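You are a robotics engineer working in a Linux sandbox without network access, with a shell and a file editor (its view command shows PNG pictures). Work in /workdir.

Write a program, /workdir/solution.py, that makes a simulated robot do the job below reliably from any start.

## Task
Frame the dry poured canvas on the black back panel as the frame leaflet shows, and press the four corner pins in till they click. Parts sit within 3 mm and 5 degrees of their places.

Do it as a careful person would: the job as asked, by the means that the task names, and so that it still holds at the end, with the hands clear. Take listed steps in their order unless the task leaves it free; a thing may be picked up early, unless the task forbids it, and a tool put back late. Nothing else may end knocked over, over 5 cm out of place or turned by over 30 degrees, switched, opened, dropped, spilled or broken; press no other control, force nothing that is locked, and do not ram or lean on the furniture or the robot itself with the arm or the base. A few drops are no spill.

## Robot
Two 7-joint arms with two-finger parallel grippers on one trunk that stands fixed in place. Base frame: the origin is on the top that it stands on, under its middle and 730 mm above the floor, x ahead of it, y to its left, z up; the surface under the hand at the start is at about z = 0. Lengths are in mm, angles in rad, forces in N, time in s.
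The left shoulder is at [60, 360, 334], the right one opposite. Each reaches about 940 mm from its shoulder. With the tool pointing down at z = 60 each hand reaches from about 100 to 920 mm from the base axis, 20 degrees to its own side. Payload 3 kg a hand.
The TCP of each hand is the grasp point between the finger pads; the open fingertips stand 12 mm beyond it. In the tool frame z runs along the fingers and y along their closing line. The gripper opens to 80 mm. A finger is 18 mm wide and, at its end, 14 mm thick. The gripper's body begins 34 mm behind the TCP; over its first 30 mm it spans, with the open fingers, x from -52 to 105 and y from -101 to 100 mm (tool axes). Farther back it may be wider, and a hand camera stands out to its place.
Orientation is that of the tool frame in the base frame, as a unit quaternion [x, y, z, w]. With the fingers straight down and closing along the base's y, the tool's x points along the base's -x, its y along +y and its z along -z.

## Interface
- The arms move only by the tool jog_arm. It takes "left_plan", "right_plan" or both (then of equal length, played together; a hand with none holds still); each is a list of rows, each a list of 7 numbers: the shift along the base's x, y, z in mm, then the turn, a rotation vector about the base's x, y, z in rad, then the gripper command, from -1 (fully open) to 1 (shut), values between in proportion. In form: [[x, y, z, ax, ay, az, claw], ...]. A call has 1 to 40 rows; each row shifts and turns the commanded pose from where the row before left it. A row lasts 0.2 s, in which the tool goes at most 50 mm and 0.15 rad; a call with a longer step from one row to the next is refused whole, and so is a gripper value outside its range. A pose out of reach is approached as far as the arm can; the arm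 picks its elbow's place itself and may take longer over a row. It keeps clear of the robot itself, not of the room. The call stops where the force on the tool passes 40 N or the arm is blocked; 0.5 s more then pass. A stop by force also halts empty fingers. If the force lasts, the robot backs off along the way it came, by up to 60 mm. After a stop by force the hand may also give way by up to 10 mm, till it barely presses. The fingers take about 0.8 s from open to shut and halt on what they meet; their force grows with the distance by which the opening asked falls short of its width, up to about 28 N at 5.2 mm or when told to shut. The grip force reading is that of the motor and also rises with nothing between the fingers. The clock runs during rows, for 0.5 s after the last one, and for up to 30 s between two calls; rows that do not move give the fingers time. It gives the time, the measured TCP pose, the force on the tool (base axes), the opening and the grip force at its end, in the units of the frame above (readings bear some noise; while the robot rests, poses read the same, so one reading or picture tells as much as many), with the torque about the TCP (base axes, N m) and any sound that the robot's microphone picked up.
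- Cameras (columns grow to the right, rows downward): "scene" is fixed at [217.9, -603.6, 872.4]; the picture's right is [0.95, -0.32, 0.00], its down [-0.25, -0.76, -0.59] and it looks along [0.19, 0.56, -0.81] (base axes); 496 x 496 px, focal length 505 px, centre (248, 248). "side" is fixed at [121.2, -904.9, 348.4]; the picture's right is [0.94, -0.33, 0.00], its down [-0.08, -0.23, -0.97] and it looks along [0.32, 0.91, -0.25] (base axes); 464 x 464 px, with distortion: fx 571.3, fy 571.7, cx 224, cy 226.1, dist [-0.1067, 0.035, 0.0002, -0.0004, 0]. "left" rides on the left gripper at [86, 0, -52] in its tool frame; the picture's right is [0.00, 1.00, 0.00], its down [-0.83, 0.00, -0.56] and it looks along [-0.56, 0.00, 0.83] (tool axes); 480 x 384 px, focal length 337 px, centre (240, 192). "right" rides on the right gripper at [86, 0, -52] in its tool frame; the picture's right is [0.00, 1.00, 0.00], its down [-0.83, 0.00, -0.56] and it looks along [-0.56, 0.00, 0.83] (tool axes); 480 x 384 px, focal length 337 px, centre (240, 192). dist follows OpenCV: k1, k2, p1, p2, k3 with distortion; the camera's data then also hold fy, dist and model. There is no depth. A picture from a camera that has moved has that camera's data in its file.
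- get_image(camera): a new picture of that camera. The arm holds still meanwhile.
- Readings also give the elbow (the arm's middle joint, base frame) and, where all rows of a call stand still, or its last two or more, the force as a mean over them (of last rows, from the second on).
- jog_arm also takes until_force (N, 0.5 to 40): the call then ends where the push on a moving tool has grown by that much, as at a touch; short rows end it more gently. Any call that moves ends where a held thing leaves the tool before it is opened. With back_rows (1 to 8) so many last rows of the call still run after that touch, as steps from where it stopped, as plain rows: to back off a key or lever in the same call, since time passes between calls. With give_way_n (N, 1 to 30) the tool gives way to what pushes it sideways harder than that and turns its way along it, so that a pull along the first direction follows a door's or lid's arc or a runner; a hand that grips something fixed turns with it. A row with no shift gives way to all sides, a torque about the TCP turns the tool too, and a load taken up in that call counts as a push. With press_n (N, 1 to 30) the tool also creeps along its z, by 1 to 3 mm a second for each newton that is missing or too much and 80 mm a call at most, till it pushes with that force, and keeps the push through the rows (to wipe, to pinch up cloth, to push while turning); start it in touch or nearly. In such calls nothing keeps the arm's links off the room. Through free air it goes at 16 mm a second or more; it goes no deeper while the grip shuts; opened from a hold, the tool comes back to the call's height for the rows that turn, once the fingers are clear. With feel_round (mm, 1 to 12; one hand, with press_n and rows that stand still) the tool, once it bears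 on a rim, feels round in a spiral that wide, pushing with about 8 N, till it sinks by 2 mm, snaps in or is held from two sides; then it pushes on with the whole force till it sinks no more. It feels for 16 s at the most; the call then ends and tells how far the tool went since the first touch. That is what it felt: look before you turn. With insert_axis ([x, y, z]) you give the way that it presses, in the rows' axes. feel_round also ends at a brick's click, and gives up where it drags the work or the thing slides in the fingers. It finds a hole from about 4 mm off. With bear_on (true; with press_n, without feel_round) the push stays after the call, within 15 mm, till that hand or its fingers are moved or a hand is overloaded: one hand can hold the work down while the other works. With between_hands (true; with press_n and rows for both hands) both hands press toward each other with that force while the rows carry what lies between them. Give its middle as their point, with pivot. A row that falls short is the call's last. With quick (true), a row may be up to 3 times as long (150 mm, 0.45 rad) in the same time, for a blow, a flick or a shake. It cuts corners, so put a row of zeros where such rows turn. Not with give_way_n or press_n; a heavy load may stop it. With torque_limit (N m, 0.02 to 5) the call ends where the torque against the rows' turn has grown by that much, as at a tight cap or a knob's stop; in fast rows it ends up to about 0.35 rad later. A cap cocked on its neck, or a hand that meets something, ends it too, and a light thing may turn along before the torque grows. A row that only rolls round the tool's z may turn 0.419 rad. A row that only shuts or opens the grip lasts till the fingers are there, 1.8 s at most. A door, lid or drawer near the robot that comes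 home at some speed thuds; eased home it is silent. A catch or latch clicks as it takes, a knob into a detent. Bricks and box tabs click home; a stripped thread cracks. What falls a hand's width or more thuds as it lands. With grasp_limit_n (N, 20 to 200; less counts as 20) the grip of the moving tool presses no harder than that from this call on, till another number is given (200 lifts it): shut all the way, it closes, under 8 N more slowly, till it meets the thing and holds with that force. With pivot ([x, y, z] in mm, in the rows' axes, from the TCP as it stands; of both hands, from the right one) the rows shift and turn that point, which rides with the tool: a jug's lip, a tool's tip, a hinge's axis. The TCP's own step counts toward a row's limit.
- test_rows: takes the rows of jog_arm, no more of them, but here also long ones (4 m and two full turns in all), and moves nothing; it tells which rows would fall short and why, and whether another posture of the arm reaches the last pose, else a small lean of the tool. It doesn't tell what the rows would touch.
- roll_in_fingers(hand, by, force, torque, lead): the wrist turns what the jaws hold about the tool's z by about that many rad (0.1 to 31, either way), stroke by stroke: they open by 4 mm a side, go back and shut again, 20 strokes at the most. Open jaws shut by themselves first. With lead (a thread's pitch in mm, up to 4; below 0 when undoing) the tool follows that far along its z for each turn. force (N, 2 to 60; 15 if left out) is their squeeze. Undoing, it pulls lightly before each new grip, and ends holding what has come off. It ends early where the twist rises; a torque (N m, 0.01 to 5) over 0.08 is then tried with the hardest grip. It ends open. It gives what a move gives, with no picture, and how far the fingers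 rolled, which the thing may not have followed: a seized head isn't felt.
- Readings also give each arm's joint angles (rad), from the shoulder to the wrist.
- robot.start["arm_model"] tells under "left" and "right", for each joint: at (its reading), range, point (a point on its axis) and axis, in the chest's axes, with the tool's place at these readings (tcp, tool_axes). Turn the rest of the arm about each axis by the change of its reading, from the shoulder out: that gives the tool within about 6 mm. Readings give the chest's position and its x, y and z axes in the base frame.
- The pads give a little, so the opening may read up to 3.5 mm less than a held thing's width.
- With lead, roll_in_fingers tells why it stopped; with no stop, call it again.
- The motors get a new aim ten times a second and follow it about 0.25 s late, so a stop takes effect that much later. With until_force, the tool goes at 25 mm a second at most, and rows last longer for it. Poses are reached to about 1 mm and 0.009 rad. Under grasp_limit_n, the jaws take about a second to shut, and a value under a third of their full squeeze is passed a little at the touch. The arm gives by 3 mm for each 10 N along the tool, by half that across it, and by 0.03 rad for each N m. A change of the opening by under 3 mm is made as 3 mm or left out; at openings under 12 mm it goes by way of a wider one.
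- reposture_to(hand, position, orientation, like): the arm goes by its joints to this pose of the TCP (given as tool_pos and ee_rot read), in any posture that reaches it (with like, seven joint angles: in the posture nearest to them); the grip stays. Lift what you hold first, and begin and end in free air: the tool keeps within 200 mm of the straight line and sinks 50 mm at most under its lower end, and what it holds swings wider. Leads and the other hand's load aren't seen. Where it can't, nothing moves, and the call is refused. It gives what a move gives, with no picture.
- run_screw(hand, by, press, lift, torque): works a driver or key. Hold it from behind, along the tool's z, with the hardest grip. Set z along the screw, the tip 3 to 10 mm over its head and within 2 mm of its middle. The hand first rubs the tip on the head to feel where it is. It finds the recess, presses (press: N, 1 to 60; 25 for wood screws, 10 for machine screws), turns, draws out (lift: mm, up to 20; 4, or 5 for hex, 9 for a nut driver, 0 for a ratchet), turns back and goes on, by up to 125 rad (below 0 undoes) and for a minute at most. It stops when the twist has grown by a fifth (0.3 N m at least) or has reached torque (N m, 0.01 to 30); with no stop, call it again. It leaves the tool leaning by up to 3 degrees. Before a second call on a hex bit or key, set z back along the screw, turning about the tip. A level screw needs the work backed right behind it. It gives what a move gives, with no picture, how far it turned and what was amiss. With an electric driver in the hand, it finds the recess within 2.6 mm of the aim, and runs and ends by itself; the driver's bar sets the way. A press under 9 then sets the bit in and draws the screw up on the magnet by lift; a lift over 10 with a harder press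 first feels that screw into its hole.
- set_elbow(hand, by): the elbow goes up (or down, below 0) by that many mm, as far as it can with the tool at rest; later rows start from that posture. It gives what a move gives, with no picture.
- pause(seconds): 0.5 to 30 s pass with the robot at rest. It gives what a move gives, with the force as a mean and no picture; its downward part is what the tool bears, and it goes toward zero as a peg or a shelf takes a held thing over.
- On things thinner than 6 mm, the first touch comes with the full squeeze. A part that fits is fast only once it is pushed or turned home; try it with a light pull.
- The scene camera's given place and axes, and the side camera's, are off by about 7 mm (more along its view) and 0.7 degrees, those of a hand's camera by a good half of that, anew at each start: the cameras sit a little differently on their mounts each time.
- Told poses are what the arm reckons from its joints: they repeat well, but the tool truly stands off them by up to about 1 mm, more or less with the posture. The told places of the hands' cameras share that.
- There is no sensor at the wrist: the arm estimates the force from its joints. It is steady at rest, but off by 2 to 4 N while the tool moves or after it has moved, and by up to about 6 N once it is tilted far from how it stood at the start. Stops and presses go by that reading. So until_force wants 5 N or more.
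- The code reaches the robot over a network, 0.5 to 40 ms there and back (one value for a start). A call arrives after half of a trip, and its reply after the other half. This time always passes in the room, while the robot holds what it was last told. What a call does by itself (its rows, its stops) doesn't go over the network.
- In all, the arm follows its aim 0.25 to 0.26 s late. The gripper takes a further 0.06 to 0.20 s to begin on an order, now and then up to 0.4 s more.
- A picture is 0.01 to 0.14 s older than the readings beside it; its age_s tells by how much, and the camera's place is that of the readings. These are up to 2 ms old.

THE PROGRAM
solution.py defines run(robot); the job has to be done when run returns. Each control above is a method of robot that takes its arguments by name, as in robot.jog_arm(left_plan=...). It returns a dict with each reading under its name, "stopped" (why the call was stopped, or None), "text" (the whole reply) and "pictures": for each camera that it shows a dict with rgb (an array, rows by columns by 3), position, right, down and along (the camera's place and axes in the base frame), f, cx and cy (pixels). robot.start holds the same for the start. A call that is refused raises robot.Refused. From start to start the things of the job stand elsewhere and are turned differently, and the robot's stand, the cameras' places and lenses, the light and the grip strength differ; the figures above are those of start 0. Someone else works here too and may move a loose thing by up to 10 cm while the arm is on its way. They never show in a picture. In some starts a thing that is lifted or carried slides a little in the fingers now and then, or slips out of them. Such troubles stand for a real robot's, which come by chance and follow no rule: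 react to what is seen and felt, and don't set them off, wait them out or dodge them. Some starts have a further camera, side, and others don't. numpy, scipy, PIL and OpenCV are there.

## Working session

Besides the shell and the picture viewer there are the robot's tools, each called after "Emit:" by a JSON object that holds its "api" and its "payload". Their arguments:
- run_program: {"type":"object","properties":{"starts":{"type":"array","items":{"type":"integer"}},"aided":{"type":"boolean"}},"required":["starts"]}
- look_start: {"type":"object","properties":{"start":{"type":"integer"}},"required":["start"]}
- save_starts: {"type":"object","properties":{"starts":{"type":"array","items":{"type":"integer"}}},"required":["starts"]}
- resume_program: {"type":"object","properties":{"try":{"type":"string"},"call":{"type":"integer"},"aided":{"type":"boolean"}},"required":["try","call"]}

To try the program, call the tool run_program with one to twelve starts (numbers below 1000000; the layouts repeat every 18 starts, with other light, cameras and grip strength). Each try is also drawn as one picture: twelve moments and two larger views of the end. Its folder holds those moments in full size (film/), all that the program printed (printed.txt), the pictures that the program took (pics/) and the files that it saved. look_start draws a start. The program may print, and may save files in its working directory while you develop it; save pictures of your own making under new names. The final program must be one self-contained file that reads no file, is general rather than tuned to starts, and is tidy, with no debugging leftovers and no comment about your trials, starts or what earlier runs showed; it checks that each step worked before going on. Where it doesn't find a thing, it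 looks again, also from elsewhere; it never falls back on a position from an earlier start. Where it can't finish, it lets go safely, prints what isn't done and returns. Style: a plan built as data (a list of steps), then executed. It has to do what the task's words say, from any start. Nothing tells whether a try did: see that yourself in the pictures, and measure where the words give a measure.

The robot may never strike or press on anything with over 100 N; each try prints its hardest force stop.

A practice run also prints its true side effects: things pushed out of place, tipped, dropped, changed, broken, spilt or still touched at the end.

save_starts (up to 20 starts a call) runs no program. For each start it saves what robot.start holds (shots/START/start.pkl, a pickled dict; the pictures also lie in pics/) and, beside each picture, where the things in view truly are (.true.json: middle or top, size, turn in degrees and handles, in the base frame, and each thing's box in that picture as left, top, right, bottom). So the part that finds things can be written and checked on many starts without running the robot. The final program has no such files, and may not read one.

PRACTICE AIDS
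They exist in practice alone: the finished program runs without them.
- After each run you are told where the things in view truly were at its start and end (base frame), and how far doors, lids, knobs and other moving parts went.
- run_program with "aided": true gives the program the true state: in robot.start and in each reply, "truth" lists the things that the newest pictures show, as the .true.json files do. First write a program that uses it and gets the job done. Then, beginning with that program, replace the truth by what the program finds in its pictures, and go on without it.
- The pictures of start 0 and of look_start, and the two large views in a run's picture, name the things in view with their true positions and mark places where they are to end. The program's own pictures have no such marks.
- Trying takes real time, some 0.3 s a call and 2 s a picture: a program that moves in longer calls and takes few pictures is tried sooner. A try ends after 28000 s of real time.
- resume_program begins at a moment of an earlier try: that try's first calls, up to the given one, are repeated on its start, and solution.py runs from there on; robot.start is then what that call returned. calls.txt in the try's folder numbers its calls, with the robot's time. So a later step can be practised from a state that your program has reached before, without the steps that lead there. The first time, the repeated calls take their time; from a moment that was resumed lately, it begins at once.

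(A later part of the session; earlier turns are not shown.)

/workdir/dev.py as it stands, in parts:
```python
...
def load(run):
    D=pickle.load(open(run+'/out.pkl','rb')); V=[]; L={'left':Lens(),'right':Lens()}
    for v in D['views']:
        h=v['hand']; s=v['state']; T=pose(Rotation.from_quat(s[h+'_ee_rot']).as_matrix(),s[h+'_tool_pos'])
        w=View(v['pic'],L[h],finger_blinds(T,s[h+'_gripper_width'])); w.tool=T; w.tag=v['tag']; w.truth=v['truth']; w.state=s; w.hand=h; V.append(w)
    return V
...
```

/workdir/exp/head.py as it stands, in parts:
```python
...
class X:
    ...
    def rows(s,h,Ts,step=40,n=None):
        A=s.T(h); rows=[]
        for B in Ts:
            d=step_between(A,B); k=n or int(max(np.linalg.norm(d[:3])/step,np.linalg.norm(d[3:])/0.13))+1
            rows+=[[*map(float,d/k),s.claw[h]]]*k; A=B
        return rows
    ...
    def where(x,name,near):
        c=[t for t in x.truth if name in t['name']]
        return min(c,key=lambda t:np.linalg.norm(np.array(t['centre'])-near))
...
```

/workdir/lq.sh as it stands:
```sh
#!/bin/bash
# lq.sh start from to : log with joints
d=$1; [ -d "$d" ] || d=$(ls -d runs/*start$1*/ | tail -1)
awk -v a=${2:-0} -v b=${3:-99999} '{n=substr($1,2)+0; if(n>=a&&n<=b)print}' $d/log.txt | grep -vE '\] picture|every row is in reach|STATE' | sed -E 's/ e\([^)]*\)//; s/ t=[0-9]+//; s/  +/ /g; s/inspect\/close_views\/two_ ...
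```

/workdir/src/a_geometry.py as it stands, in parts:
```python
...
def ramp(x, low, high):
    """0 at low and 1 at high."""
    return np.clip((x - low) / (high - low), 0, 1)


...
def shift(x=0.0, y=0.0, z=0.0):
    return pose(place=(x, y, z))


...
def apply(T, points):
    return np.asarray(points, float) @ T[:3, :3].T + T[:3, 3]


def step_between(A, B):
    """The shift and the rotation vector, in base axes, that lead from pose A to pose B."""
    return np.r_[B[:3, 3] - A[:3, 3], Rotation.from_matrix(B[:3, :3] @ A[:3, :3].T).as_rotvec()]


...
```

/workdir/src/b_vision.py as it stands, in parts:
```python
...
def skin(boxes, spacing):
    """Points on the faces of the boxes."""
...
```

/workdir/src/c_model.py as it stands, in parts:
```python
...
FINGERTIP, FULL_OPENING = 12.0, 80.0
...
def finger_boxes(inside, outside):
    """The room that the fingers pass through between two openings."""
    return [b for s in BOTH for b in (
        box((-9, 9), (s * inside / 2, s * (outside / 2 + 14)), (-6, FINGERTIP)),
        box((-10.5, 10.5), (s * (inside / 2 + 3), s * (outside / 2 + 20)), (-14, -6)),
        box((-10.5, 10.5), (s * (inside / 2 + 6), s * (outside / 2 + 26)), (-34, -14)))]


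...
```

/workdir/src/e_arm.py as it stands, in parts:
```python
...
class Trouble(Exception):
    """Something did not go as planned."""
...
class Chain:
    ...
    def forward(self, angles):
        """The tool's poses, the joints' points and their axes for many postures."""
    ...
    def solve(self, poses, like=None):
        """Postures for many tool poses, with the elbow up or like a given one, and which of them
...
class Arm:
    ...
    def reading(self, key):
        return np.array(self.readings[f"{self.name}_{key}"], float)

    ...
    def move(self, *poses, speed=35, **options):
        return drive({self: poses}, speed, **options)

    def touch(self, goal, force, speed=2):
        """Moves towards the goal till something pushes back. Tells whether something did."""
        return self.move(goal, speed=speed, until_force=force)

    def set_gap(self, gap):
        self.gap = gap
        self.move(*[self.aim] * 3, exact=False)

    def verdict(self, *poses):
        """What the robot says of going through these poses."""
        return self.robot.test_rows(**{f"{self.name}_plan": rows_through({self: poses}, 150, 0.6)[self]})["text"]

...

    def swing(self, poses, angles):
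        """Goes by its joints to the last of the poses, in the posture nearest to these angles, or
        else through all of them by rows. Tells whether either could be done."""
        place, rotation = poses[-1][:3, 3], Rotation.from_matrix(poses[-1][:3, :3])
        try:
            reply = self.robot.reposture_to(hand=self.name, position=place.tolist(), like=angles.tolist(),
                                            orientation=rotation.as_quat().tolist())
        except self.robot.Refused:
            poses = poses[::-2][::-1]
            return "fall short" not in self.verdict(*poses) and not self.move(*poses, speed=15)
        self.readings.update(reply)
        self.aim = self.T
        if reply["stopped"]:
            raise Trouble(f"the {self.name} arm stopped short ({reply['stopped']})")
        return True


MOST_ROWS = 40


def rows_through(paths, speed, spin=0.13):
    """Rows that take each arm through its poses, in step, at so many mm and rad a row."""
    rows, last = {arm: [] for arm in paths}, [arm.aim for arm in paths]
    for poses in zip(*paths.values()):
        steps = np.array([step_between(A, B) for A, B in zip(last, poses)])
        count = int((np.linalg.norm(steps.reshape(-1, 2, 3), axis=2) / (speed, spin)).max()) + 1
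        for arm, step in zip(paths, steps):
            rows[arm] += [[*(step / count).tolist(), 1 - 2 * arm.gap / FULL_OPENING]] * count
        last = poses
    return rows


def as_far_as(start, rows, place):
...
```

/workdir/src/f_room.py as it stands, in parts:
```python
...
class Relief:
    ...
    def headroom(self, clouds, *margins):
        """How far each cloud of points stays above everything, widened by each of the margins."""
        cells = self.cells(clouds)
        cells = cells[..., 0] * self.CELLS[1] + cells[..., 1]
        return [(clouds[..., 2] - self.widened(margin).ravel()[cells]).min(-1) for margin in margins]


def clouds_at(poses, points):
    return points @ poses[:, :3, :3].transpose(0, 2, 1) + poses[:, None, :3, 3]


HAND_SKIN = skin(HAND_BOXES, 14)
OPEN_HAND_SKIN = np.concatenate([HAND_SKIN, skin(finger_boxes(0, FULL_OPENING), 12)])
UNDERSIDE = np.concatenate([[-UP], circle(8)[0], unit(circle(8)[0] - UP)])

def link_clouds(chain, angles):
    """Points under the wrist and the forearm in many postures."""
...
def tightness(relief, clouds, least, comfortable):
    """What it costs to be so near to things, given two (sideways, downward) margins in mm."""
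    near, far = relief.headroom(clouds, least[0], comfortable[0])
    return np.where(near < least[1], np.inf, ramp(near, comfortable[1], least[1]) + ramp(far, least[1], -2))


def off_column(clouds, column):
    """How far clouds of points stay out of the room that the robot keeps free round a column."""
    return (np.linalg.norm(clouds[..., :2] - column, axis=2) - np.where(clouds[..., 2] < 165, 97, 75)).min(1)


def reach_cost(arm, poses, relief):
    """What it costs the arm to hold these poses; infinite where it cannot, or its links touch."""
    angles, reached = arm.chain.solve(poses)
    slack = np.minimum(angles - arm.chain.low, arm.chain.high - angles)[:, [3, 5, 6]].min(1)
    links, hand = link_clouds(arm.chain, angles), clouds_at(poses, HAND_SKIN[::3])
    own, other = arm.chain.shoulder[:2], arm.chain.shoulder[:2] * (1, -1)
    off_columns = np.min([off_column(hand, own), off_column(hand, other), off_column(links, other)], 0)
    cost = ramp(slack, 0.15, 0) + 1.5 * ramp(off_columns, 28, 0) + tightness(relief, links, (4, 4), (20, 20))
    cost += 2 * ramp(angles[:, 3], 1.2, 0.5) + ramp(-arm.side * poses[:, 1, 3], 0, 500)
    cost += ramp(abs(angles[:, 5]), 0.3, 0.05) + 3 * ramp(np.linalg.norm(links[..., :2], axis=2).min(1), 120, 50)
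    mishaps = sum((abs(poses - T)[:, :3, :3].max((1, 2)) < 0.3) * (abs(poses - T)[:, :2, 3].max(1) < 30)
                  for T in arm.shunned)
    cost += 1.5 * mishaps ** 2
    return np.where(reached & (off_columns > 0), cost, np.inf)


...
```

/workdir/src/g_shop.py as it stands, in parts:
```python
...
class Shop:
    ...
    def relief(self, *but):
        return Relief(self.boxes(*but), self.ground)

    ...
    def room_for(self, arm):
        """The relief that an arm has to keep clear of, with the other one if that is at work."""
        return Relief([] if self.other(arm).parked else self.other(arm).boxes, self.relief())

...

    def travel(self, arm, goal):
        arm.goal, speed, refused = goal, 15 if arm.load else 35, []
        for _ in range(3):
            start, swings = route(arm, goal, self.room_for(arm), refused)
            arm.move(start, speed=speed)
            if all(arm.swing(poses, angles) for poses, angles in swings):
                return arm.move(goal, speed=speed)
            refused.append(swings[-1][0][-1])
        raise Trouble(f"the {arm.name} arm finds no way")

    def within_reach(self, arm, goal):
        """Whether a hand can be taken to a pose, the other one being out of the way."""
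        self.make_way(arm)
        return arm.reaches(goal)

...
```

```bash
cd /workdir && cat src/b_vision.py src/d_find.py
```

```text
# ---------------------------------------------------------------------------------------------
# Shapes, pictures, and the fit of a shape's outline to pictures.
# ---------------------------------------------------------------------------------------------

class Shape:
    """A rigid thing: the boxes it fills, its straight edges and its round pieces along z."""

    def __init__(self, name, boxes, colour=None, long_axis=0, rounding=0.3):
        self.name, self.boxes, self.colour = name, boxes, colour
        self.long_axis, self.rounding = long_axis, rounding
        self.edges, self.lathes, self.rings = np.zeros((0, 4, 3)), [], []
        corners = np.array([apply(B, s * half) for B, half in boxes for s in (-1, 1)])
        self.size = np.ptp(corners, axis=0)
        self.core = np.concatenate([apply(B, lattice(np.maximum(half - 3, 0), max(half) / 5))
                                    for B, half in boxes])
        self.skin = skin(boxes, max(8, max(self.size) / 25))

    def add_edge(self, start, way, normal_a, normal_b, spacing):
        length = np.linalg.norm(way)
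        if length > 5:
            shares = np.linspace(1.5, length - 1.5, max(2, int(length / spacing))) / length
            rows = [(start + s * way, way / length, normal_a, normal_b) for s in shares]
            self.edges = np.concatenate([self.edges, rows])

    def add_prism(self, outline, half_width, y=0.0, spacing=4.0):
        """Adds an anticlockwise (x, z) outline that is drawn out along y."""
        corners = np.array([(x, y, z) for x, z in outline], float)
        ways = np.roll(corners, -1, 0) - corners
        normals = unit(ways[:, [2, 1, 0]] * [1, 0, -1])
        side = np.array([0, 1.0, 0])
        for k, corner in enumerate(corners):
            for s in (-side, side):
                self.add_edge(corner + half_width * s, ways[k], normals[k], s, spacing)
            if ways[k] @ normals[k - 1] < 0:
                self.add_edge(corner - half_width * side, 2 * half_width * side, normals[k - 1],
                              normals[k], spacing if half_width > 20 else spacing / 2)
        return self

    def add_blocks(self, boxes, spacing=4.0):
        for B, (a, b, c) in boxes:
            x, y, z = B[:3, 3]
            self.add_prism([(x - a, z - c), (x + a, z - c), (x + a, z + c), (x - a, z + c)], b, y, spacing)
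        return self

    def outline(self, eye):
        """Points on the edges that face the eye, and the edges' directions, in the own frame."""
        at, way, normal_a, normal_b = self.edges.transpose(1, 0, 2)
        sight = unit(eye - at)
        seen = np.maximum((sight * normal_a).sum(1), (sight * normal_b).sum(1)) > 0.03
        pieces = [(at[seen], way[seen])]
        pieces += [piece for lathe in self.lathes for piece in lathe_outline(eye, *lathe)]
        for centre, radius, facing in self.rings:
            if unit(eye - centre)[2] * facing > 0.4:
                out, along = circle(12)
                pieces.append((centre + radius * out, along))
        at, way = (np.concatenate(column) for column in zip(*pieces))
        seen = ~hidden(eye, at, self.boxes, -self.rounding)
        return at[seen], way[seen]


def lattice(half, spacing):
    """Points that fill a box about the origin."""
    lines = [np.linspace(-h, h, math.ceil(2 * h / spacing) + 1) for h in half]
    return np.stack(np.meshgrid(*lines), -1).reshape(-1, len(half))


def skin(boxes, spacing):
    """Points on the faces of the boxes."""
    clouds = []
    for B, half in boxes:
        points = lattice(half, spacing)
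        clouds.append(apply(B, points[(abs(points) > half - 1e-6).any(1)]))
    return np.concatenate(clouds)


def circle(count):
    a = np.arange(count) * 2 * np.pi / count
    return np.c_[np.cos(a), np.sin(a), 0 * a], np.c_[-np.sin(a), np.cos(a), 0 * a]


def lathe_outline(eye, foot, profile, spacing=1.5):
    """The outline of a round piece, given from below as (radius, height) pairs."""
    eye = eye - foot
    away, bearing = math.hypot(eye[0], eye[1]), math.atan2(eye[1], eye[0])
    profile = np.array(profile, float)
    ways = np.diff(profile, axis=0)
    normals = unit(ways[:, ::-1] * [1, -1])
    for (r, z), way, normal in zip(profile, ways, normals):
        length = np.linalg.norm(way)
        if normal[0] > 0.5 and length > 1.5:
            cosine = (normal[0] * r + normal[1] * (z - eye[2])) / (normal[0] * max(away, 1e-6))
            if abs(cosine) < 0.98:
                count = max(2, int(length / spacing))
                radius, height = (np.outer((np.arange(count) + 0.5) / count, way) + (r, z)).T
                for a in (bearing - math.acos(cosine), bearing + math.acos(cosine)):
                    out = np.array([math.cos(a), math.sin(a), 0])
                    yield (foot + np.outer(radius, out) + np.outer(height, UP),
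                           np.tile((way[0] * out + way[1] * UP) / length, (count, 1)))
    for k in range(1, len(ways)):
        r, z = profile[k]
        if ways[k] @ normals[k - 1] < 0:
            out, along = circle(max(12, int(2 * np.pi * r / spacing)))
            sight = unit(eye - r * out - z * UP)
            before, after = ((sight * (n[0] * out + n[1] * UP)).sum(1) for n in normals[k - 1:k + 1])
            rim = before * after < 0
            yield foot + r * out[rim] + z * UP, along[rim]


def tints(rgb):
    """The logarithms of red and of blue over green."""
    return np.log((rgb[..., [0, 2]] + 3) / (rgb[..., 1:2] + 3))


# Each colour is told by its tints, taken against those of the wooden board, and its lightness.

def white(red, blue, light):
    return ramp(np.hypot(red + 0.09, (blue - 0.2) / 2), 0.09, 0.05) * ramp(light, 0.3, 0.5)


def brown(red, blue, light):
    return ramp(red + 0.45 * blue, 0.03, 0.08) * ramp(blue, 0.25, 0.15) * ramp(light, 0.05, 0.12)


def brass(red, blue, light):
    return ramp(red + 0.45 * blue, -0.025, -0.08) * ramp(red, -0.06, -0.01) * ramp(light, 0.05, 0.12)


def painted(red, blue, light):
    return np.maximum(ramp(blue, 0.3, 0.45), ramp(red, -0.18, -0.28)) * ramp(light, 0.1, 0.2)


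def black(red, blue, light):
    return ramp(light, 0.75, 0.55)


class View:
    """A picture with the pose of its camera (x right, y down, z along the view)."""

    def __init__(self, picture, lens, blinds):
        self.rgb = np.asarray(picture["rgb"])[..., :3].astype(np.float32)
        self.smooth = cv2.GaussianBlur(self.rgb, (0, 0), 0.7)
        axes = np.array([picture["right"], picture["down"], picture["along"]], float).T
        self.told = pose(Rotation.from_matrix(axes).as_matrix(), picture["position"])
        self.f, self.centre = picture["f"], np.array([picture["cx"], picture["cy"]]) - 0.5
        self.size = np.array(self.rgb.shape[1::-1])
        self.lens, self.blinds, self.layers = lens, list(blinds), {}

    @property
    def camera(self):
        return self.told @ self.lens.error

    @property
    def eye(self):
        return self.camera[:3, 3]

    def mask(self, colour):
        """How surely each pixel has that colour."""
        if colour not in self.layers:
            red, blue = np.moveaxis(tints(self.smooth) - self.lens.board_tints, -1, 0)
            grey = self.smooth.mean(2)
            self.layers[colour] = colour(red, blue, grey / np.percentile(grey, 70)).astype(np.float32)
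        return self.layers[colour]

    def slopes(self, colour):
        """The picture's gradients. Brass shines, so its edges are taken from its yellowness."""
        key = "yellowness" if colour is brass else "rgb"
        if key not in self.layers:
            image = self.smooth
            if colour is brass:
                yellowness = np.clip(1 - (image[..., 2] + 4) / (image[..., 0] + 4), 0, 0.8)
                image = np.dstack([200 * yellowness, 0.3 * image.mean(2), 20 * self.mask(brass)])
            self.layers[key] = [cv2.Scharr(image, -1, dx, 1 - dx, scale=1 / 32) for dx in (1, 0)]
        return self.layers[key]

    def project(self, points):
        local = apply(inverse(self.camera), points)
        return self.f * local[..., :2] / np.maximum(local[..., 2:], 1) + self.centre

    def shows(self, points, boxes=()):
        pixels = self.project(points)
        seen = ((pixels >= 3) & (pixels <= self.size - 4)).all(1)
        seen[seen] = ~hidden(self.eye, points[seen], self.blinds + list(boxes))
        return seen

    def drawn(self, shape, T, boxes=()):
        """The visible outline of a shape at pose T: points, their pixels and normals in the
        picture, and which of them lie on lengthwise edges."""
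        at, way = shape.outline(apply(inverse(T), self.eye))
        at = apply(T, at)
        seen = self.shows(at, boxes)
        at, way = at[seen], way[seen]
        pixels = self.project(at)
        normals = unit(self.project(at + 0.1 * way @ T[:3, :3].T) - pixels)[:, ::-1] * [1, -1]
        return at, pixels, normals, abs(way[:, shape.long_axis]) > 0.99

    def nearest_edges(self, pixels, normals, reach, colour):
        """How far along each normal the best edge lies, in pixels, and how strong it is."""
        steps = np.arange(-math.ceil(2 * reach) - 1, math.ceil(2 * reach) + 2) / 2
        alongs = normals[:, ::-1] * [1, -1]
        grid = (pixels[:, None, None] + steps[:, None, None] * normals[:, None, None]
                + np.array([-1.2, 0, 1.2])[:, None] * alongs[:, None, None]).reshape(len(pixels), -1, 2)
        gx, gy = (sampled(g, grid).reshape(len(pixels), -1, 3, 3).mean(2) for g in self.slopes(colour))
        nx, ny = normals.T[:, :, None, None]
        strength = np.linalg.norm(gx * nx + gy * ny, axis=2)
        skew = np.linalg.norm(gy * nx - gx * ny, axis=2)[:, 1:-1]
        low, mid, high = strength[:, :-2], strength[:, 1:-1], strength[:, 2:]
        clean = np.where((mid >= low) & (mid > high), np.maximum(mid - skew, 0), 0)
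        best = (np.sqrt(clean) * np.exp(-0.5 * (steps[1:-1] / reach) ** 2)).argmax(1)
        low, mid, high, clean = (a[np.arange(len(pixels)), best] for a in (low, mid, high, clean))
        fine = (low - high) / np.minimum(low - 2 * mid + high, -1e-6) / 4
        return steps[1:-1][best] + np.clip(fine, -0.25, 0.25), clean

    def edge_equations(self, shape, T, reach, boxes=(), drift=(0, 0)):
        """Outline points, their pixels per mm of shift, their misfits with weights, their normals
        and which of them lie on lengthwise edges, with the outline moved by drift pixels."""
        at, pixels, normals, lengthwise = self.drawn(shape, T, boxes)
        if not len(at):
            return at, at, np.zeros(0), np.zeros(0), normals, lengthwise
        misfit, strength = self.nearest_edges(pixels + drift, normals, reach, shape.colour)
        local = apply(inverse(self.camera), at)
        depth = local[:, 2:]
        slope = np.c_[normals, -(normals * local[:, :2]).sum(1, keepdims=True) / depth] * self.f / depth
        weight = ramp(strength, 1, 7) / (1 + (misfit / (0.3 * reach)) ** 2)
        return at, slope @ self.camera[:3, :3].T, misfit, weight, normals, lengthwise


def sampled(image, pixels):
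    """An image's values at a grid of pixels."""
    return cv2.remap(image, pixels.astype(np.float32), None, cv2.INTER_LINEAR,
                     borderMode=cv2.BORDER_REPLICATE)


def motion_rows(at, slope, T):
    """Pixels per unit of a twist in the frame T."""
    local = slope @ T[:3, :3]
    return np.c_[local, np.cross(apply(inverse(T), at), local)]


def stiffness(spread):
    return 1 / (np.array(spread, float) * [1, 1, 1, *[np.pi / 180] * 3] + 1e-6) ** 2


def colour_share(shape, T, views, boxes=()):
    """How much of a shape at pose T has its colour in the views, and how much of it they show."""
    core, values = apply(T, shape.core), []
    shown = np.zeros(len(core), bool)
    for view in views:
        seen = view.shows(core, boxes)
        shown |= seen
        if seen.any():
            values += list(sampled(view.mask(shape.colour), view.project(core[seen])[None])[0])
    return (float(np.mean(values)) if values else 0.0), float(shown.mean())


def footing(shape, T, floor):
    """How far a shape hovers over the floor (below 0: sinks into it), and the point that tells."""
    points = apply(T, shape.skin)
    over_low, over_high = (points[:, 2] - floor.under(points, margin) for margin in (-2, 2))
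    k = over_low.argmin() if over_low.min() < 0 else over_high.argmin()
    return min(over_low.min(), max(over_high.min(), 0)), points[k]


def fit(shape, T, views, spread, boxes=(), reaches=(6, 4, 3, 2, 1.5), floor=None, anchors=()):
    """Moves a shape onto the edges in the views, and onto the floor if one is given; anchors are
    points of it that keep their distance from the eye. Spread is the doubt about T along its own
    axes, in mm and degrees; the views may disagree by a pixel or two. Gives a score from 0 to 1
    for how well the views bear it out, and the pose."""
    first, drifts = T, np.zeros((len(views), 2))
    prior = np.r_[stiffness(spread), np.full(drifts.size, 5.0 if len(views) > 1 else 1e6)]
    for reach in reaches:
        found = [view.edge_equations(shape, T, reach, boxes, drift) for view, drift in zip(views, drifts)]
        at, slope, misfit, weight, normals, lengthwise = zip(*found)
        at, slope, misfit, weight, lengthwise = map(np.concatenate, (at, slope, misfit, weight, lengthwise))
        if len(at) < 12:
            return 0.0, T
        rows = np.c_[motion_rows(at, slope, T), block_diag(*normals)]
        normal = rows.T * weight @ rows + np.diag(prior)
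        pull = rows.T @ (weight * misfit) - prior * np.r_[untwist(inverse(first) @ T), drifts.ravel()]
        ties = [(*footing(shape, T, floor), UP, 6)] if floor else []
        for anchor in anchors:
            point, sight = apply(T, anchor), unit(apply(first, anchor) - views[0].eye)
            ties.append((sight @ (point - apply(first, anchor)), point, sight, 150))
        for gap, point, way, strength in ties:
            (row,) = motion_rows(point[None], way[None], T)
            normal[:6, :6] += strength * np.outer(row, row)
            pull[:6] -= strength * row * gap
        step = np.linalg.solve(normal, pull)
        T, drifts = T @ twist(step[:6]), drifts + step[6:].reshape(-1, 2)
    on_edge = (abs(misfit) < 1) & (weight > 0.08)
    score = math.sqrt(math.prod((on_edge[k].sum() + 1) / (k.sum() + 4) for k in (lengthwise, ~lengthwise)))
    if shape.colour:
        score *= ramp(colour_share(shape, T, views, boxes)[0], 0.1, 0.4 if shape.colour is painted else 0.75)
    if floor:
        score *= ramp(abs(footing(shape, T, floor)[0]), 10, 1.5)
    return float(score), T


def best_fit(guesses, views, spread, boxes=(), reaches=(8, 5, 3), floor=None):
    """Tries (shape, pose) guesses and refines the likeliest. Gives (score, pose, shape)."""
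    tried = sorted(((*fit(shape, T, views, spread, boxes, reaches, floor), shape) for shape, T in guesses),
                   key=lambda t: -t[0])
    return max(((*fit(shape, T, views, spread, boxes, floor=floor), shape) for _, T, shape in tried[:3]),
               key=lambda t: t[0])


def rectangles(views, colour, size, z, cell, count, boxes=()):
    """Looks for level rectangles of one colour at about height z. Gives their poses, best first."""
    eyes = np.array([view.eye for view in views])
    axes = np.array([view.camera[:3, 2] for view in views])
    aims = eyes[:, :2] + axes[:, :2] * (z - eyes[:, 2:]) / np.minimum(axes[:, 2:], -0.5)
    middle = (aims.min(0) + aims.max(0)) / 2
    half = int((np.linalg.norm(aims - middle, axis=1) + 0.85 * (eyes[:, 2] - z)).max() / cell)
    flat = lattice((half, half), 1).reshape(2 * half + 1, -1, 2) * cell + middle
    ground = np.dstack([flat, np.full(flat.shape[:2], z)])
    sums = np.zeros((*flat.shape[:2], 4), np.float32)
    for view in views:
        pixels = view.project(ground)
        coarse = view.shows(ground[::3, ::3].reshape(-1, 3), boxes).reshape(len(ground[::3]), -1)
        seen = np.kron(coarse, np.ones((3, 3), bool))[:len(flat), :len(flat)]
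        image = sampled(view.smooth, pixels)
        gx, gy = (cv2.Scharr(image, -1, dx, 1 - dx, scale=1 / 32) for dx in (1, 0))
        energy = (gx * gx + gy * gy).sum(2) + 30
        sums += seen[..., None] * np.dstack([(gy * gy - gx * gx).sum(2) / energy, -2 * (gx * gy).sum(2) / energy,
                                             sampled(view.mask(colour), pixels), np.ones_like(energy)])
    features = sums[..., :3] / np.maximum(sums[..., 3:], 1)
    length, width = (int(s / cell / 2) for s in size)
    best = np.zeros((*flat.shape[:2], 2), np.float32)
    for yaw in np.arange(0, 90 if length == width else 180, 500 / size[0]):
        spin = cv2.getRotationMatrix2D((half, half), yaw, 1)
        cosine, sine, filled = cv2.split(cv2.warpAffine(features, spin, features.shape[:2]))
        along = cosine * math.cos(math.radians(2 * yaw)) + sine * math.sin(math.radians(2 * yaw))
        sides = cv2.blur(cv2.dilate(np.maximum(along, 0), np.ones((3, 1))), (2 * length + 1, 1))
        ends = cv2.blur(cv2.dilate(np.maximum(-along, 0), np.ones((1, 5))), (1, 2 * width + 1))
        score = (np.sqrt(np.maximum(np.roll(sides, width, 0) * np.roll(sides, -width, 0), 0))
                 * (0.6 + np.roll(ends, length, 1) + np.roll(ends, -length, 1))
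                 * cv2.blur(filled, (2 * length + 1, 2 * width - 1)) ** 2)
        score = cv2.warpAffine(score, spin, score.shape, flags=cv2.WARP_INVERSE_MAP)
        better = score > best[..., 0]
        best[better, 0], best[better, 1] = score[better], yaw
    found = []
    while len(found) < count and best[..., 0].max() > 0.03:
        peak = np.unravel_index(best[..., 0].argmax(), flat.shape[:2])
        found.append(shift(*ground[peak]) @ turn("z", best[peak][1]))
        near = (abs(apply(inverse(found[-1]), ground)[..., :2]) < np.multiply(size, 0.3) + (0, 4)).all(2)
        best[near] = 0
    return found


# ---------------------------------------------------------------------------------------------
# Finding things in pictures.
# ---------------------------------------------------------------------------------------------

class Lens:
    """How a hand's camera sits off its told pose, and the tints it gives the wooden board."""

    def __init__(self):
        self.error, self.board_tints = np.eye(4), np.zeros(2)


class Part:
    def __init__(self, shape, T):
        self.shape, self.T, self.seated = shape, T, False

    @property
    def place(self):
        return self.T[:3, 3]

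    @property
    def boxes(self):
        return placed(self.T, self.shape.boxes)


LEVEL = (20, 20, 0, 0, 0, 5)
FREE = (8, 8, 8, 12, 12, 12)
SEARCHED = np.array([(-310, 270), (-480, 480)])


def within(point, ranges):
    return ((ranges[:, 0] < point) & (point < ranges[:, 1])).all()


def find_panel(view):
    """The bench's frame, roughly, or None if the picture does not show the back panel."""
    guesses = [(PANEL, shift(*T[:2, 3]) @ turn("z", (heading(T[:3, 0]) + 45) % 90 - 45))
               for T in rectangles([view], black, (200, 200), PANEL_TOP, 3, 3)]
    if guesses:
        score, T, _ = best_fit(guesses, [view], (20, 20, 5, 1, 1, 5))
        if score > 0.45:
            return shift(*T[:2, 3]) @ turn("z", heading(T[:3, 0]))
    return None


def calibrate(views, bench):
    """Finds the panel's pose and the cameras' mounting errors together, from views of the panel.
    Gives the bench's frame and how well the worst view bears it out."""
    lenses = list(dict.fromkeys(view.lens for view in views))
    spreads = [(40, 40, 40, 6, 6, 6)] * len(lenses) + [(1e3, 1e3, 0, 0, 0, 100)]
    prior = np.diag(np.concatenate([stiffness(spread) for spread in spreads]))
    for reach in (30, 24, 18, 14, 10, 7, 5, 4, 3, 2, 2, 1.5):
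        normal, pull = prior * (reach / 2) ** 2, np.zeros(len(prior))
        for view in views:
            at, slope, misfit, weight, *_ = view.edge_equations(
                SLAB if reach > 6 else PANEL, bench, reach, placed(bench, STOPS))
            rows, k = np.zeros((len(at), len(prior))), 6 * lenses.index(view.lens)
            rows[:, k:k + 6], rows[:, -6:] = -motion_rows(at, slope, view.camera), motion_rows(at, slope, bench)
            normal += rows.T * weight @ rows
            pull += rows.T @ (weight * misfit)
        steps = np.linalg.solve(normal, pull).reshape(-1, 6)
        for lens, step in zip(lenses, steps):
            lens.error = lens.error @ twist(step)
        bench = bench @ twist(steps[-1])
    wood = apply(bench, [(x, y, BOARD_TOP) for x in (-135, -120, 120, 135) for y in range(-100, 101, 10)])
    for lens in lenses:
        colours = [sampled(view.smooth, view.project(wood)[None])[0][view.shows(wood)]
                   for view in views if view.lens is lens]
        lens.board_tints = np.median(tints(np.concatenate(colours)), 0)
    return bench, min(fit(PANEL, bench, [view], (1, 1, 0, 0, 0, 0.3), placed(bench, STOPS), (2, 1.5))[0]
                      for view in views)


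def find_leaflet(views, bench):
    """The leaflet's pose beyond the board, or None."""
    guesses = sorted((bench @ shift(x, y) for x in range(145, 260, 6) for y in range(-160, 161, 7)),
                     key=lambda T: -math.prod(colour_share(LEAFLET, T, views)))
    score, T, _ = best_fit([(LEAFLET, T) for T in guesses[:8]], views, LEVEL)
    return T if score > 0.4 else None


def moved_to_height(T, eye, z):
    """The pose at height z that looks like T from the eye."""
    return pose(T[:3, :3], eye + (T[:3, 3] - eye) * (z - eye[2]) / (T[2, 3] - eye[2]))


def lying_bars(shapes, top, eye, floor):
    """The ways in which bars may lie if their upper face looks like the rectangle at top."""
    length = shapes[0].size[0]
    outline = apply(top, np.c_[lattice((length / 2, 10), 10), np.zeros(3 * (math.ceil(length / 10) + 1))])
    low, high = np.percentile(floor.under(outline), [15, 85])
    stances = [(high, np.eye(4))]
    if high - low > 4:
        stances += [(low, np.eye(4))] + [((low + high) / 2 + 2, turn("x", 13 * s)) for s in BOTH]
    for shape, (foot, lean) in itertools.product(shapes, stances):
        for roll in (0, 90, -90):
            if roll == 0 or (lean[2, 2] == 1 and shape is shapes[0]):
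                height = shape.size[2] if roll == 0 else shape.size[1]
                T = moved_to_height(top, eye, foot + height) @ lean @ shift(z=-height / 2) @ turn("x", roll)
                yield from ((shape, T @ shift(x)) for x in ((-18, 0, 18) if shape is LOWER_RAIL or roll else (0,)))


def lying_pins(top, eye, floor):
    """The ways in which a pin may lie if it looks like the rectangle at top."""
    floors = floor.under(apply(top, [(-20, 0, 0), (0, 0, 0), (20, 0, 0)]))
    low, high = floors.min(), min(floors.max(), floors.min() + 12)
    stances = [(low + 5, 83)]
    if high - low > 4:
        stances += [(high + 5, 83), (high, 65), (high + 1, 103), (high + 5, 117)]
    for (z, tilt), yaw in itertools.product(stances, (0, 180)):
        yield PIN, moved_to_height(top, eye, z) @ turn("z", yaw) @ turn("y", tilt)


def overlap(a, b):
    """How much of the one part's core lies within the other part."""
    return inside(apply(a.T, a.shape.core), b.boxes, 2).mean()


def settled(guesses, views, boxes, floor):
    """The best fit of the guesses, also tried farther along its length, as (score, part)."""
    _, T, shape = best_fit(guesses, views, FREE, boxes, floor=floor)
    along = 0.5 * np.eye(3)[shape.long_axis] * math.sqrt(shape.size[shape.long_axis])
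    guesses = [(shape, T @ shift(*k * along)) for k in range(-3, 4)]
    if shape is PIN:
        guesses += [(PIN, T @ turn("y", 180))]
    score, T, _ = best_fit(guesses, views, FREE, boxes, (5, 3), floor)
    return score, Part(shape, upright(shape, T))


def upright(shape, T):
    """The same pose of a pin, spun so that its y axis is level and its x axis points down."""
    if shape is not PIN or abs(T[2, 2]) > 0.999:
        return T
    across = unit(np.cross(UP, T[:3, 2]))
    return pose(np.c_[np.cross(across, T[:3, 2]), across, T[:3, 2]], T[:3, 3])


def sighted(shapes, count, views, bench, boxes, floor, known, level):
    """Up to count things in the views that look like these like-coloured shapes, lie about so far
    above the board and are not among the known parts, as (score, part) pairs, best first."""
    shape = shapes[0]
    if shape is PIN:
        ranked = [[(top, view) for top in rectangles([view], brass, (46, 6), 15 + level, 1, count + 3, boxes)] for view in views]
        tops = [top for rank in itertools.zip_longest(*ranked) for top in rank if top]
    else:
        z = 58 if shape is CANVAS else 7 + shape.size[2] + level
        tops = [(top, min(views, key=lambda view: np.linalg.norm(view.eye - top[:3, 3])))
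                for top in rectangles(views, shape.colour, shape.size[:2], z, 2, 2 * count + 6, boxes)]
    found = []
    if shape is PIN:
        standing = [fit(PIN, bench @ socket, views, (1, 1, 1, 1, 1, 0), boxes) for socket in SOCKETS]
        found = distinct([(score, Part(PIN, T)) for score, T in standing], known)
    for top, view in tops:
        sure = [part for score, part in found if score > 0.68]
        if len(sure) >= count:
            break
        if (not within(apply(inverse(bench), top[:3, 3])[:2], SEARCHED)
                or hidden(view.eye, top[None, :3, 3], [b for part in [*sure, *known] for b in part.boxes], 3)[0]):
            continue
        if shape is PIN:
            guesses = lying_pins(top, view.eye, floor)
        elif shape is CANVAS:
            guesses = [(CANVAS, moved_to_height(top, view.eye, z) @ shift(z=-8.5)) for z in (59, 47, 32)]
        else:
            guesses = lying_bars(shapes, top, view.eye, floor)
        spine = apply(top, np.outer(np.linspace(-0.4, 0.4, 7), (shape.size[shape.long_axis], 0, 0)))
        near = sorted(views, key=lambda v: np.linalg.norm(v.eye - top[:3, 3]))
        near = [v for v in near if v.shows(spine).sum() > 2][:3]
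        if near:
            found = distinct([*found, settled(list(guesses), near, boxes, floor)], known)
    return found[:count]


def distinct(found, known):
    """The best of those (score, part) pairs that claim the same place."""
    kept = []
    for score, part in sorted(found, key=lambda f: -f[0]):
        if score > 0.3 and not any(overlap(part, other) > 0.25 for other in [*known, *(p for _, p in kept)]):
            kept.append((score, part))
    return kept
```

```bash
cd /workdir && W=230 ./lq.sh 193 645 665; echo; W=230 ./lq.sh 197 94 112; echo;  W=230 ./lq.sh 182 132 150
```

```text
[645] rep insp/swing L0 p(279.4 127.3 106.6) F(0.6 -1.4 1.4) w80.2 q(0.7 -0.0 0.0 2.8 0.4 0.7 0.4) 
[646] jog insp L1 p(279.6 127.2 106.8) F(0.6 -1.5 1.4) w80.2 q(0.7 -0.0 0.0 2.8 0.4 0.7 0.4) 
[648] test insp/within_reach/reaches/verdict left hand would fall short: row 5 (row 5: the arm would meet the robot's body; short by 3.0 mm and 0.611 rad; another posture of the arm reaches the last pose)
[649] jog insp L1 p(279.6 127.2 106.8) F(0.6 -1.5 1.4) w80.2 q(0.7 -0.0 0.0 2.8 0.4 0.7 0.4) 
[650] rep insp/swing L0 p(290.7 116.1 102.4) F(-2.3 0.2 0.2) w80.2 q(0.7 -0.0 0.1 2.8 0.2 0.6 -2.9) 
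[651] jog insp L1 p(290.7 116.1 102.4) F(-2.3 0.1 0.2) w80.2 q(0.7 -0.0 0.1 2.8 0.2 0.6 -2.9) 
[652] # inspect pin 0.81 [-0.2 -0.2 -0.7 0.7 0.2 -0.1] te[ 0.2 -0.4 0.2] tilt 83 at [-86.7 129.5 17.8] misfit 62.9
[653] # PICK pin [-86.7 129.5 17.8] L1.9(l52 k0 d0.1)
[654] jog take L1 p(290.7 115.6 102.3) F(-2.6 -0.1 0.4) w21.7 q(0.7 -0.0 0.1 2.8 0.2 0.6 -2.9) 
[655] rep take/swing L0 p(329.7 109.9 236.6) F(-1.6 0.3 1.8) w21.7 q(0.8 -0.5 0.0 2.8 -0.3 0.7 -2.3) 
[656] rep take/swing L0 p(342.9 128.5 380.1) F(-2.6 0.0 1.4) w21.7 q(0.8 -0.9 0.0 2.9 -0.9 0.7 -1.8) 
[657] jog take L10 p(305.7 128.1 267.6) F(-1.3 0.1 1.5) w21.7 q(1.5 -0.9 -0.6 3.0 -1.5 1.1 -1.2) 
[657] # SAYS Trying again: the left arm stopped short (out of reach).
[658] jog insp/make_way/park L10 p(309.5 127.4 280.3) F(-2.4 -0.5 0.8) w21.7 q(1.4 -0.9 -0.5 3.0 -1.4 1.0 -1.3) # HARDEST 48 N stopped in row 2: the arm was blocked (forearm on something outside)
[658] # SAYS Trying again: the left arm stopped short (stopped in row 2: the arm was blocked (forearm on something outside)
[659] jog insp/make_way/park L4 p(328.8 126.7 318.4) F(-2.2 1.2 0.5) w21.7 q(1.3 -0.9 -0.4 3.0 -1.3 1.0 -1.4) # HARDEST 89 N stopped in row 3: the arm was blocked
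[659] # SAYS Trying again: the left arm stopped short (stopped in row 3: the arm was blocked
[660] jog insp/make_way/park L1 p(328.8 126.6 318.4) F(-2.2 1.2 0.5) w21.7 q(1.3 -0.9 -0.4 3.0 -1.3 1.0 -1.4) 
[661] rep insp/make_way/park/swing L0 p(460.5 309.7 476.0) F(-2.1 1.1 -0.3) w21.7 q(0.6 -0.6 -0.2 2.4 -0.6 1.4 -0.8) 
[662] rep insp/make_way/park/swing L0 p(479.7 400.0 600.5) F(-1.1 0.4 1.1) w21.7 q(-0.1 -0.3 -0.0 1.7 0.0 1.7 -0.1) 
[663] jog insp/make_way/park L1 p(479.7 399.7 600.2) F(-0.7 0.6 1.0) w21.7 q(-0.1 -0.3 -0.0 1.7 -0.0 1.7 -0.1) 
[665] jog insp R1 p(480.4 -400.2 599.1) F(0.6 -0.5 0.3) w79.4 q(-0.1 -0.3 0.0 1.7 0.0 1.7 -0.1) 

[94] jog take L2 p(187.2 -259.6 46.9) F(0.3 -2.5 -1.4) w36.5 q(1.1 0.7 0.2 2.2 -0.2 -0.2 -3.3) 
[95] jog take/touch {'until_force': 8} L5 p(187.2 -260.1 34.6) F(1.3 -2.1 -1.8) w36.5 q(1.1 0.7 0.2 2.1 -0.2 -0.2 -3.3) 
[96] jog take/set_gap L3 p(187.2 -260.1 34.5) F(1.3 -2.0 -2.1) w19.5 q(1.1 0.7 0.2 2.1 -0.2 -0.2 -3.3) 
[97] jog take L4 p(187.7 -259.8 46.2) F(2.1 -0.4 -2.5) w19.5 q(1.1 0.7 0.2 2.2 -0.2 -0.2 -3.2) 
[98] jog take L4 p(187.6 -259.3 71.1) F(1.9 -1.0 -1.5) w19.5 q(1.1 0.6 0.2 2.2 -0.2 -0.2 -3.2) 
[99] # look_at_load spacer 0.86 [-0.2 -0.3 -1.2 0.2 -0.9 0.1] te[ 0.2 -0.5 1.5] tilt 0
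[100] test seat/best_landing/within_reach/reaches/verdict left hand would fall short: row 1, 2, 3, 4, 5, 6 (row 1: the arm would meet the robot's body; short by 20.0 mm and 0.297 rad; another posture of the arm reaches the last po
[101] jog seat L16 p(187.1 -260.1 206.9) F(-0.5 -3.1 -3.5) w19.5 q(0.8 0.3 0.5 2.2 -0.2 0.1 -3.3) 
[101] # SAYS Trying again: the left arm stopped short (out of reach).
[102] jog recover L4 p(187.1 -260.1 206.5) F(-0.5 -2.9 -3.4) w19.5 q(0.8 0.3 0.5 2.2 -0.2 0.1 -3.3) 
[103] test recover/lay_down/within_reach/reaches/verdict left hand would fall short: row 2, 3, 4 (row 2: joint 2, 7 at its end (1 is at the shoulder); short by 38.0 mm and 0.122 rad; another posture of the arm reaches the last pos
[104] jog recover/lay_down L2 p(187.1 -260.1 206.6) F(-0.5 -3.0 -3.4) w19.5 q(0.8 0.3 0.5 2.2 -0.2 0.1 -3.3) 
[104] # SAYS Trying again: the left arm stopped short (out of reach).
[105] jog recover L4 p(187.1 -260.1 206.6) F(-0.6 -2.8 -3.5) w19.5 q(0.8 0.3 0.5 2.2 -0.2 0.1 -3.3) 
[106] test recover/lay_down/within_reach/reaches/verdict left hand would fall short: row 2, 3, 4, 5, 6 (row 2: joint 2, 7 at its end (1 is at the shoulder); short by 38.0 mm and 0.244 rad; another posture of the arm reaches the la
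[107] jog recover/lay_down L2 p(187.1 -260.1 206.6) F(-0.6 -3.1 -3.5) w19.5 q(0.8 0.3 0.5 2.2 -0.2 0.1 -3.3) 
[107] # SAYS Trying again: the left arm stopped short (out of reach).
[108] jog recover L4 p(187.1 -260.1 206.6) F(-0.6 -2.9 -3.4) w19.5 q(0.8 0.3 0.5 2.2 -0.2 0.1 -3.3) 
[109] test recover/lay_down/within_reach/reaches/verdict left hand would fall short: row 2, 3, 4 (row 2: joint 2, 7 at its end (1 is at the shoulder); short by 38.0 mm and 0.122 rad; another posture of the arm reaches the last pos
[110] jog recover/lay_down L2 p(187.1 -260.1 206.6) F(-0.4 -3.0 -3.4) w19.5 q(0.8 0.3 0.5 2.2 -0.2 0.1 -3.3) 
[110] # SAYS Trying again: the left arm stopped short (out of reach).
[111] jog recover L4 p(187.1 -260.1 206.6) F(-0.5 -3.0 -3.3) w19.5 q(0.8 0.3 0.5 2.2 -0.2 0.1 -3.3) 
[112] test recover/lay_down/within_reach/reaches/verdict left hand would fall short: row 2, 3, 4, 5, 6 (row 2: joint 2, 7 at its end (1 is at the shoulder); short by 38.0 mm and 0.244 rad; another posture of the arm reaches the la

[132] jog insp L1 p(250.4 -58.3 176.3) F(0.5 0.0 -1.6) w79.7 q(1.0 0.0 0.1 2.5 0.4 0.7 -2.0) 
[133] # inspect spacer 0.85 [-0.2 0.2 0.2 -0.1 -0.1 0.1] te[0.3 0.8 0.2] tilt 13 at [-162. -196.1 20.8] misfit 246.7
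[134] jog within_reach/make_way/park L1 p(250.3 -58.4 176.4) F(0.6 -0.4 -1.7) w79.7 q(1.0 0.0 0.1 2.5 0.4 0.7 -2.0) 
[135] rep within_reach/make_way/park/swing L0 p(476.8 84.7 377.3) F(0.7 0.4 -1.2) w79.7 q(0.5 -0.2 0.0 2.1 0.2 1.2 -1.1) 
[136] rep within_reach/make_way/park/swing L0 p(479.5 400.6 600.1) F(1.2 0.3 -1.5) w79.7 q(-0.1 -0.3 -0.0 1.7 -0.0 1.7 -0.1) 
[137] jog within_reach/make_way/park L1 p(480.6 399.4 599.9) F(0.5 1.2 -0.9) w79.7 q(-0.1 -0.3 -0.0 1.7 -0.0 1.7 -0.1) 
[138] test within_reach/reaches/verdict right hand would fall short: row 3, 4, 5 (row 3: joint 2, 4 at its end (1 is at the shoulder); short by 8.0 mm and 0.017 rad; another posture of the arm reaches the last pose)
[138] # PICK spacer [-162. -196.1 20.8] R4.7(o-20/p0 k10 d0.6)
[139] jog take R1 p(479.9 -400.2 599.6) F(-0.5 -1.6 -0.4) w37.0 q(-0.1 -0.3 0.0 1.7 -0.0 1.7 -0.1) 
[140] rep take/swing R0 p(399.6 -220.6 468.6) F(-0.1 -1.4 0.5) w37.0 q(0.6 -0.6 -0.1 2.3 -0.3 1.4 0.1) 
[141] rep take/swing R0 p(208.1 -116.3 295.9) F(-1.2 -1.6 1.2) w37.0 q(1.4 -0.9 -0.2 2.9 -0.6 1.1 0.4) 
[142] jog take R7 p(166.9 -115.8 176.2) F(0.3 -0.8 1.4) w37.0 q(0.5 -1.7 1.6 3.0 1.3 1.4 -0.6) 
[142] # SAYS Trying again: the right arm stopped short (out of reach).
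[142] # SAYS Trying again: the right arm has no clear way.
[142] # SAYS Trying again: the right arm has no clear way.
[142] # SAYS Trying again: the right arm has no clear way.
[142] # SAYS Trying again: the right arm has no clear way.
[142] # SAYS Trying again: the right arm has no clear way.
[142] # SAYS Trying again: the right arm has no clear way.
[142] # SAYS Trying again: the right arm has no clear way.
[142] # END cpu 128 real 404
```

```bash
cd /workdir && rm -rf /tmp/src_bak3 && cp -r src /tmp/src_bak3 && python3 - <<'E'
import re
p='src/f_room.py'; s=open(p).read()
a=s.index('def reach_cost(')
s=s[:a]+'''def posture_cost(arm, poses, angles, relief):
    """What it costs the arm to hold these poses in these postures; infinite where its links touch."""
    slack = np.minimum(angles - arm.chain.low, arm.chain.high - angles)[:, [3, 5, 6]].min(1)
    links, hand = link_clouds(arm.chain, angles), clouds_at(poses, HAND_SKIN[::3])
    own, other = arm.chain.shoulder[:2], arm.chain.shoulder[:2] * (1, -1)
    off_columns = np.min([off_column(hand, own), off_column(hand, other), off_column(links, other)], 0)
    cost = ramp(slack, 0.15, 0) + 1.5 * ramp(off_columns, 28, 0) + tightness(relief, links, (4, 4), (20, 20))
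    cost += 2 * ramp(angles[:, 3], 1.2, 0.5) + ramp(-arm.side * poses[:, 1, 3], 0, 500)
    cost += ramp(abs(angles[:, 5]), 0.3, 0.05) + 3 * ramp(np.linalg.norm(links[..., :2], axis=2).min(1), 120, 50)
    mishaps = sum((abs(poses - T)[:, :3, :3].max((1, 2)) < 0.3) * (abs(poses - T)[:, :2, 3].max(1) < 30)
                  for T in arm.shunned)
    return np.where(off_columns > 0, cost + 1.5 * mishaps ** 2, np.inf)


def reach_cost(arm, poses, relief):
    angles, reached = arm.chain.solve(poses)
    return np.where(reached, posture_cost(arm, poses, angles, relief), np.inf)


# A hand leaves a pose and comes to one by way of a rung: a pose so much farther out and higher up.
RUNGS = np.array([(0, 0, 0), (0, 0, 25), (0, 0, 50), (50, 0, 50), (0, 0, 80), (40, 0, 80), (110, 0, 80),
                  (0, 0, 120), (60, 0, 120), (150, 0, 120), (0, 0, 170), (70, 0, 170), (180, 0, 170),
                  (0, 0, 230), (80, 0, 230), (200, 0, 230), (0, 0, 300), (100, 0, 300)])
SHORT_LEG = 51


def postures_between(first, last):
    return np.linspace(first, last, 5 + int(abs(last - first).max() / 0.08))


def room_along(arm, postures, relief, *margins):
    """How far a hand with its load, and how far the arm's links stay above everything, for each of
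    the margins and postures."""
    points = OPEN_HAND_SKIN if arm.gap > 45 else SLIM_HAND_SKIN
    if arm.load:
        points = np.concatenate([points, apply(arm.hold, arm.load.shape.skin)])
    clouds = clouds_at(arm.chain.forward(postures)[0], points), link_clouds(arm.chain, postures)
    return np.array([relief.headroom(cloud, *margins) for cloud in clouds])


def ladder(arm, T, angles, relief, refused):
    """The rungs that lead clear of a pose, as (cost, pose, posture)."""
    poses = np.array([shift(*rung) @ T for rung in RUNGS])
    postures, reached = arm.chain.solve(poses, angles)
    postures[0], reached[0] = angles, True
    costs = RUNGS.sum(1) / 100 + np.minimum(posture_cost(arm, poses, postures, relief), 5)
    costs += 2 * ramp(postures[:, 3], 2.6, 2.9) * ramp(postures[:, 1], -0.2, -0.7)
    costs += sum(6 * (np.linalg.norm(poses[:, :3, 3] - place, axis=1) < 35) for place in refused)
    for k in np.flatnonzero(reached):
        rooms = room_along(arm, postures_between(angles, postures[k]), relief, 2)[:, 0]
        if (rooms.min(1) > np.minimum(rooms[:, 0], 8) - 2).all():
            yield costs[k], poses[k], postures[k]


def route(arm, goal, relief, refused):
    """The corners of the way to a goal as (pose, posture), not near the refused places if possible."""
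    first, last = arm.reading("joint angles"), arm.chain.solve(goal[None])[0][0]
    pairs = itertools.product(ladder(arm, arm.aim, first, relief, refused), ladder(arm, goal, last, relief, refused))
    least, corners = np.inf, None
    for start, end in sorted(pairs, key=lambda pair: pair[0][0] + pair[1][0]):
        if start[0] + end[0] >= least:
            break
        near, far = room_along(arm, postures_between(start[2], end[2]), relief, 2, 12).min((0, 2))
        cost = start[0] + end[0] + 6 * ramp(far, 18, 0) + 6 * ramp(near, 18, 0)
        if near > 0 and cost < least:
            least, corners = cost, [start[1:], end[1:], (goal, last)]
    if not corners:
        raise Trouble(f"the {arm.name} arm has no clear way")
    return corners
'''
s=s.replace('''OPEN_HAND_SKIN = np.concatenate([HAND_SKIN, skin(finger_boxes(0, FULL_OPENING), 12)])
''','''OPEN_HAND_SKIN, SLIM_HAND_SKIN = (np.concatenate([HAND_SKIN, skin(finger_boxes(0, gap), 12)]) for gap in (FULL_OPENING, 45))
''')
open(p,'w').write(s)

p='src/e_arm.py'; s=open(p).read()
a=s.index('    def swing('); b=s.index('MOST_ROWS = 40')
s=s[:a]+'''    def swing(self, poses, angles):
        """Goes by its joints to the last of the poses, in the posture nearest to these angles, or
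        else through all of them by rows. Tells whether either could be done."""
        place, rotation = poses[-1][:3, 3], Rotation.from_matrix(poses[-1][:3, :3])
        try:
            reply = self.robot.reposture_to(hand=self.name, position=place.tolist(), like=angles.tolist(),
                                            orientation=rotation.as_quat().tolist())
        except self.robot.Refused:
            poses = poses[::-2][::-1]
            return "fall short" not in self.verdict(*poses) and not self.move(*poses, speed=15)
        self.readings.update(reply)
        self.aim = self.T
        if reply["stopped"]:
            raise Trouble(f"the {self.name} arm stopped short ({reply['stopped']})")
        return True

    def pass_to(self, goal, angles):
        """Goes to a pose and its posture: by rows if it is close by, else in swings of the joints.
        Tells whether it got there."""
        postures = postures_between(self.reading("joint angles"), angles)
        if math.dist(goal[:3, 3], self.aim[:3, 3]) < 55 and abs(postures[-1] - postures[0]).max() < 0.5:
            return not self.move(goal, speed=15 if self.load else 35)
        poses = np.concatenate([self.chain.forward(postures[:-1])[0], [goal]])
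        stops = np.linspace(0, len(poses) - 1, 2 + int(abs(angles - postures[0])[:6].max() / 0.9)).astype(int)
        return all(self.swing(poses[i + 1:k + 1], postures[k]) for i, k in zip(stops, stops[1:]))


def postures_between(first, last):
    return np.linspace(first, last, 5 + int(abs(last - first).max() / 0.08))


'''+s[b:]
open(p,'w').write(s)
p='src/f_room.py'; s=open(p).read()
s=s.replace('''SHORT_LEG = 51


def postures_between(first, last):
    return np.linspace(first, last, 5 + int(abs(last - first).max() / 0.08))
''','')
open(p,'w').write(s)

p='src/g_shop.py'; s=open(p).read()
a=s.index('    def travel('); b=s.index('    def within_reach')
s=s[:a]+'''    def travel(self, arm, goal):
        arm.goal, refused = goal, []
        if not arm.load and abs(arm.opening - arm.gap) > 2:
            arm.set_gap(arm.gap)
        for _ in range(4):
            for T, angles in route(arm, goal, self.room_for(arm), refused):
                if (T is goal or np.linalg.norm(step_between(arm.aim, T)) > 0.01) and not arm.pass_to(T, angles):
                    refused.append(T[:3, 3])
                    break
            else:
                return
        raise Trouble(f"the {arm.name} arm finds no way")

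'''+s[b:]
open(p,'w').write(s)
E
sed -n 1,5p /tmp/p1.py; ls worlds
```

```text
import time; t0=time.time()
exec(open('/workdir/dev.py').read())
ORDER=[SPACER,CANVAS,LOWER_RAIL,UPPER_RAIL,PIN]
def desc(p,B):
    if not p: return 'NONE'
0.pkl
1.pkl
10.pkl
11.pkl
12.pkl
13.pkl
14.pkl
15.pkl
16.pkl
17.pkl
2.pkl
3.pkl
4.pkl
5.pkl
6.pkl
7.pkl
8.pkl
9.pkl
```

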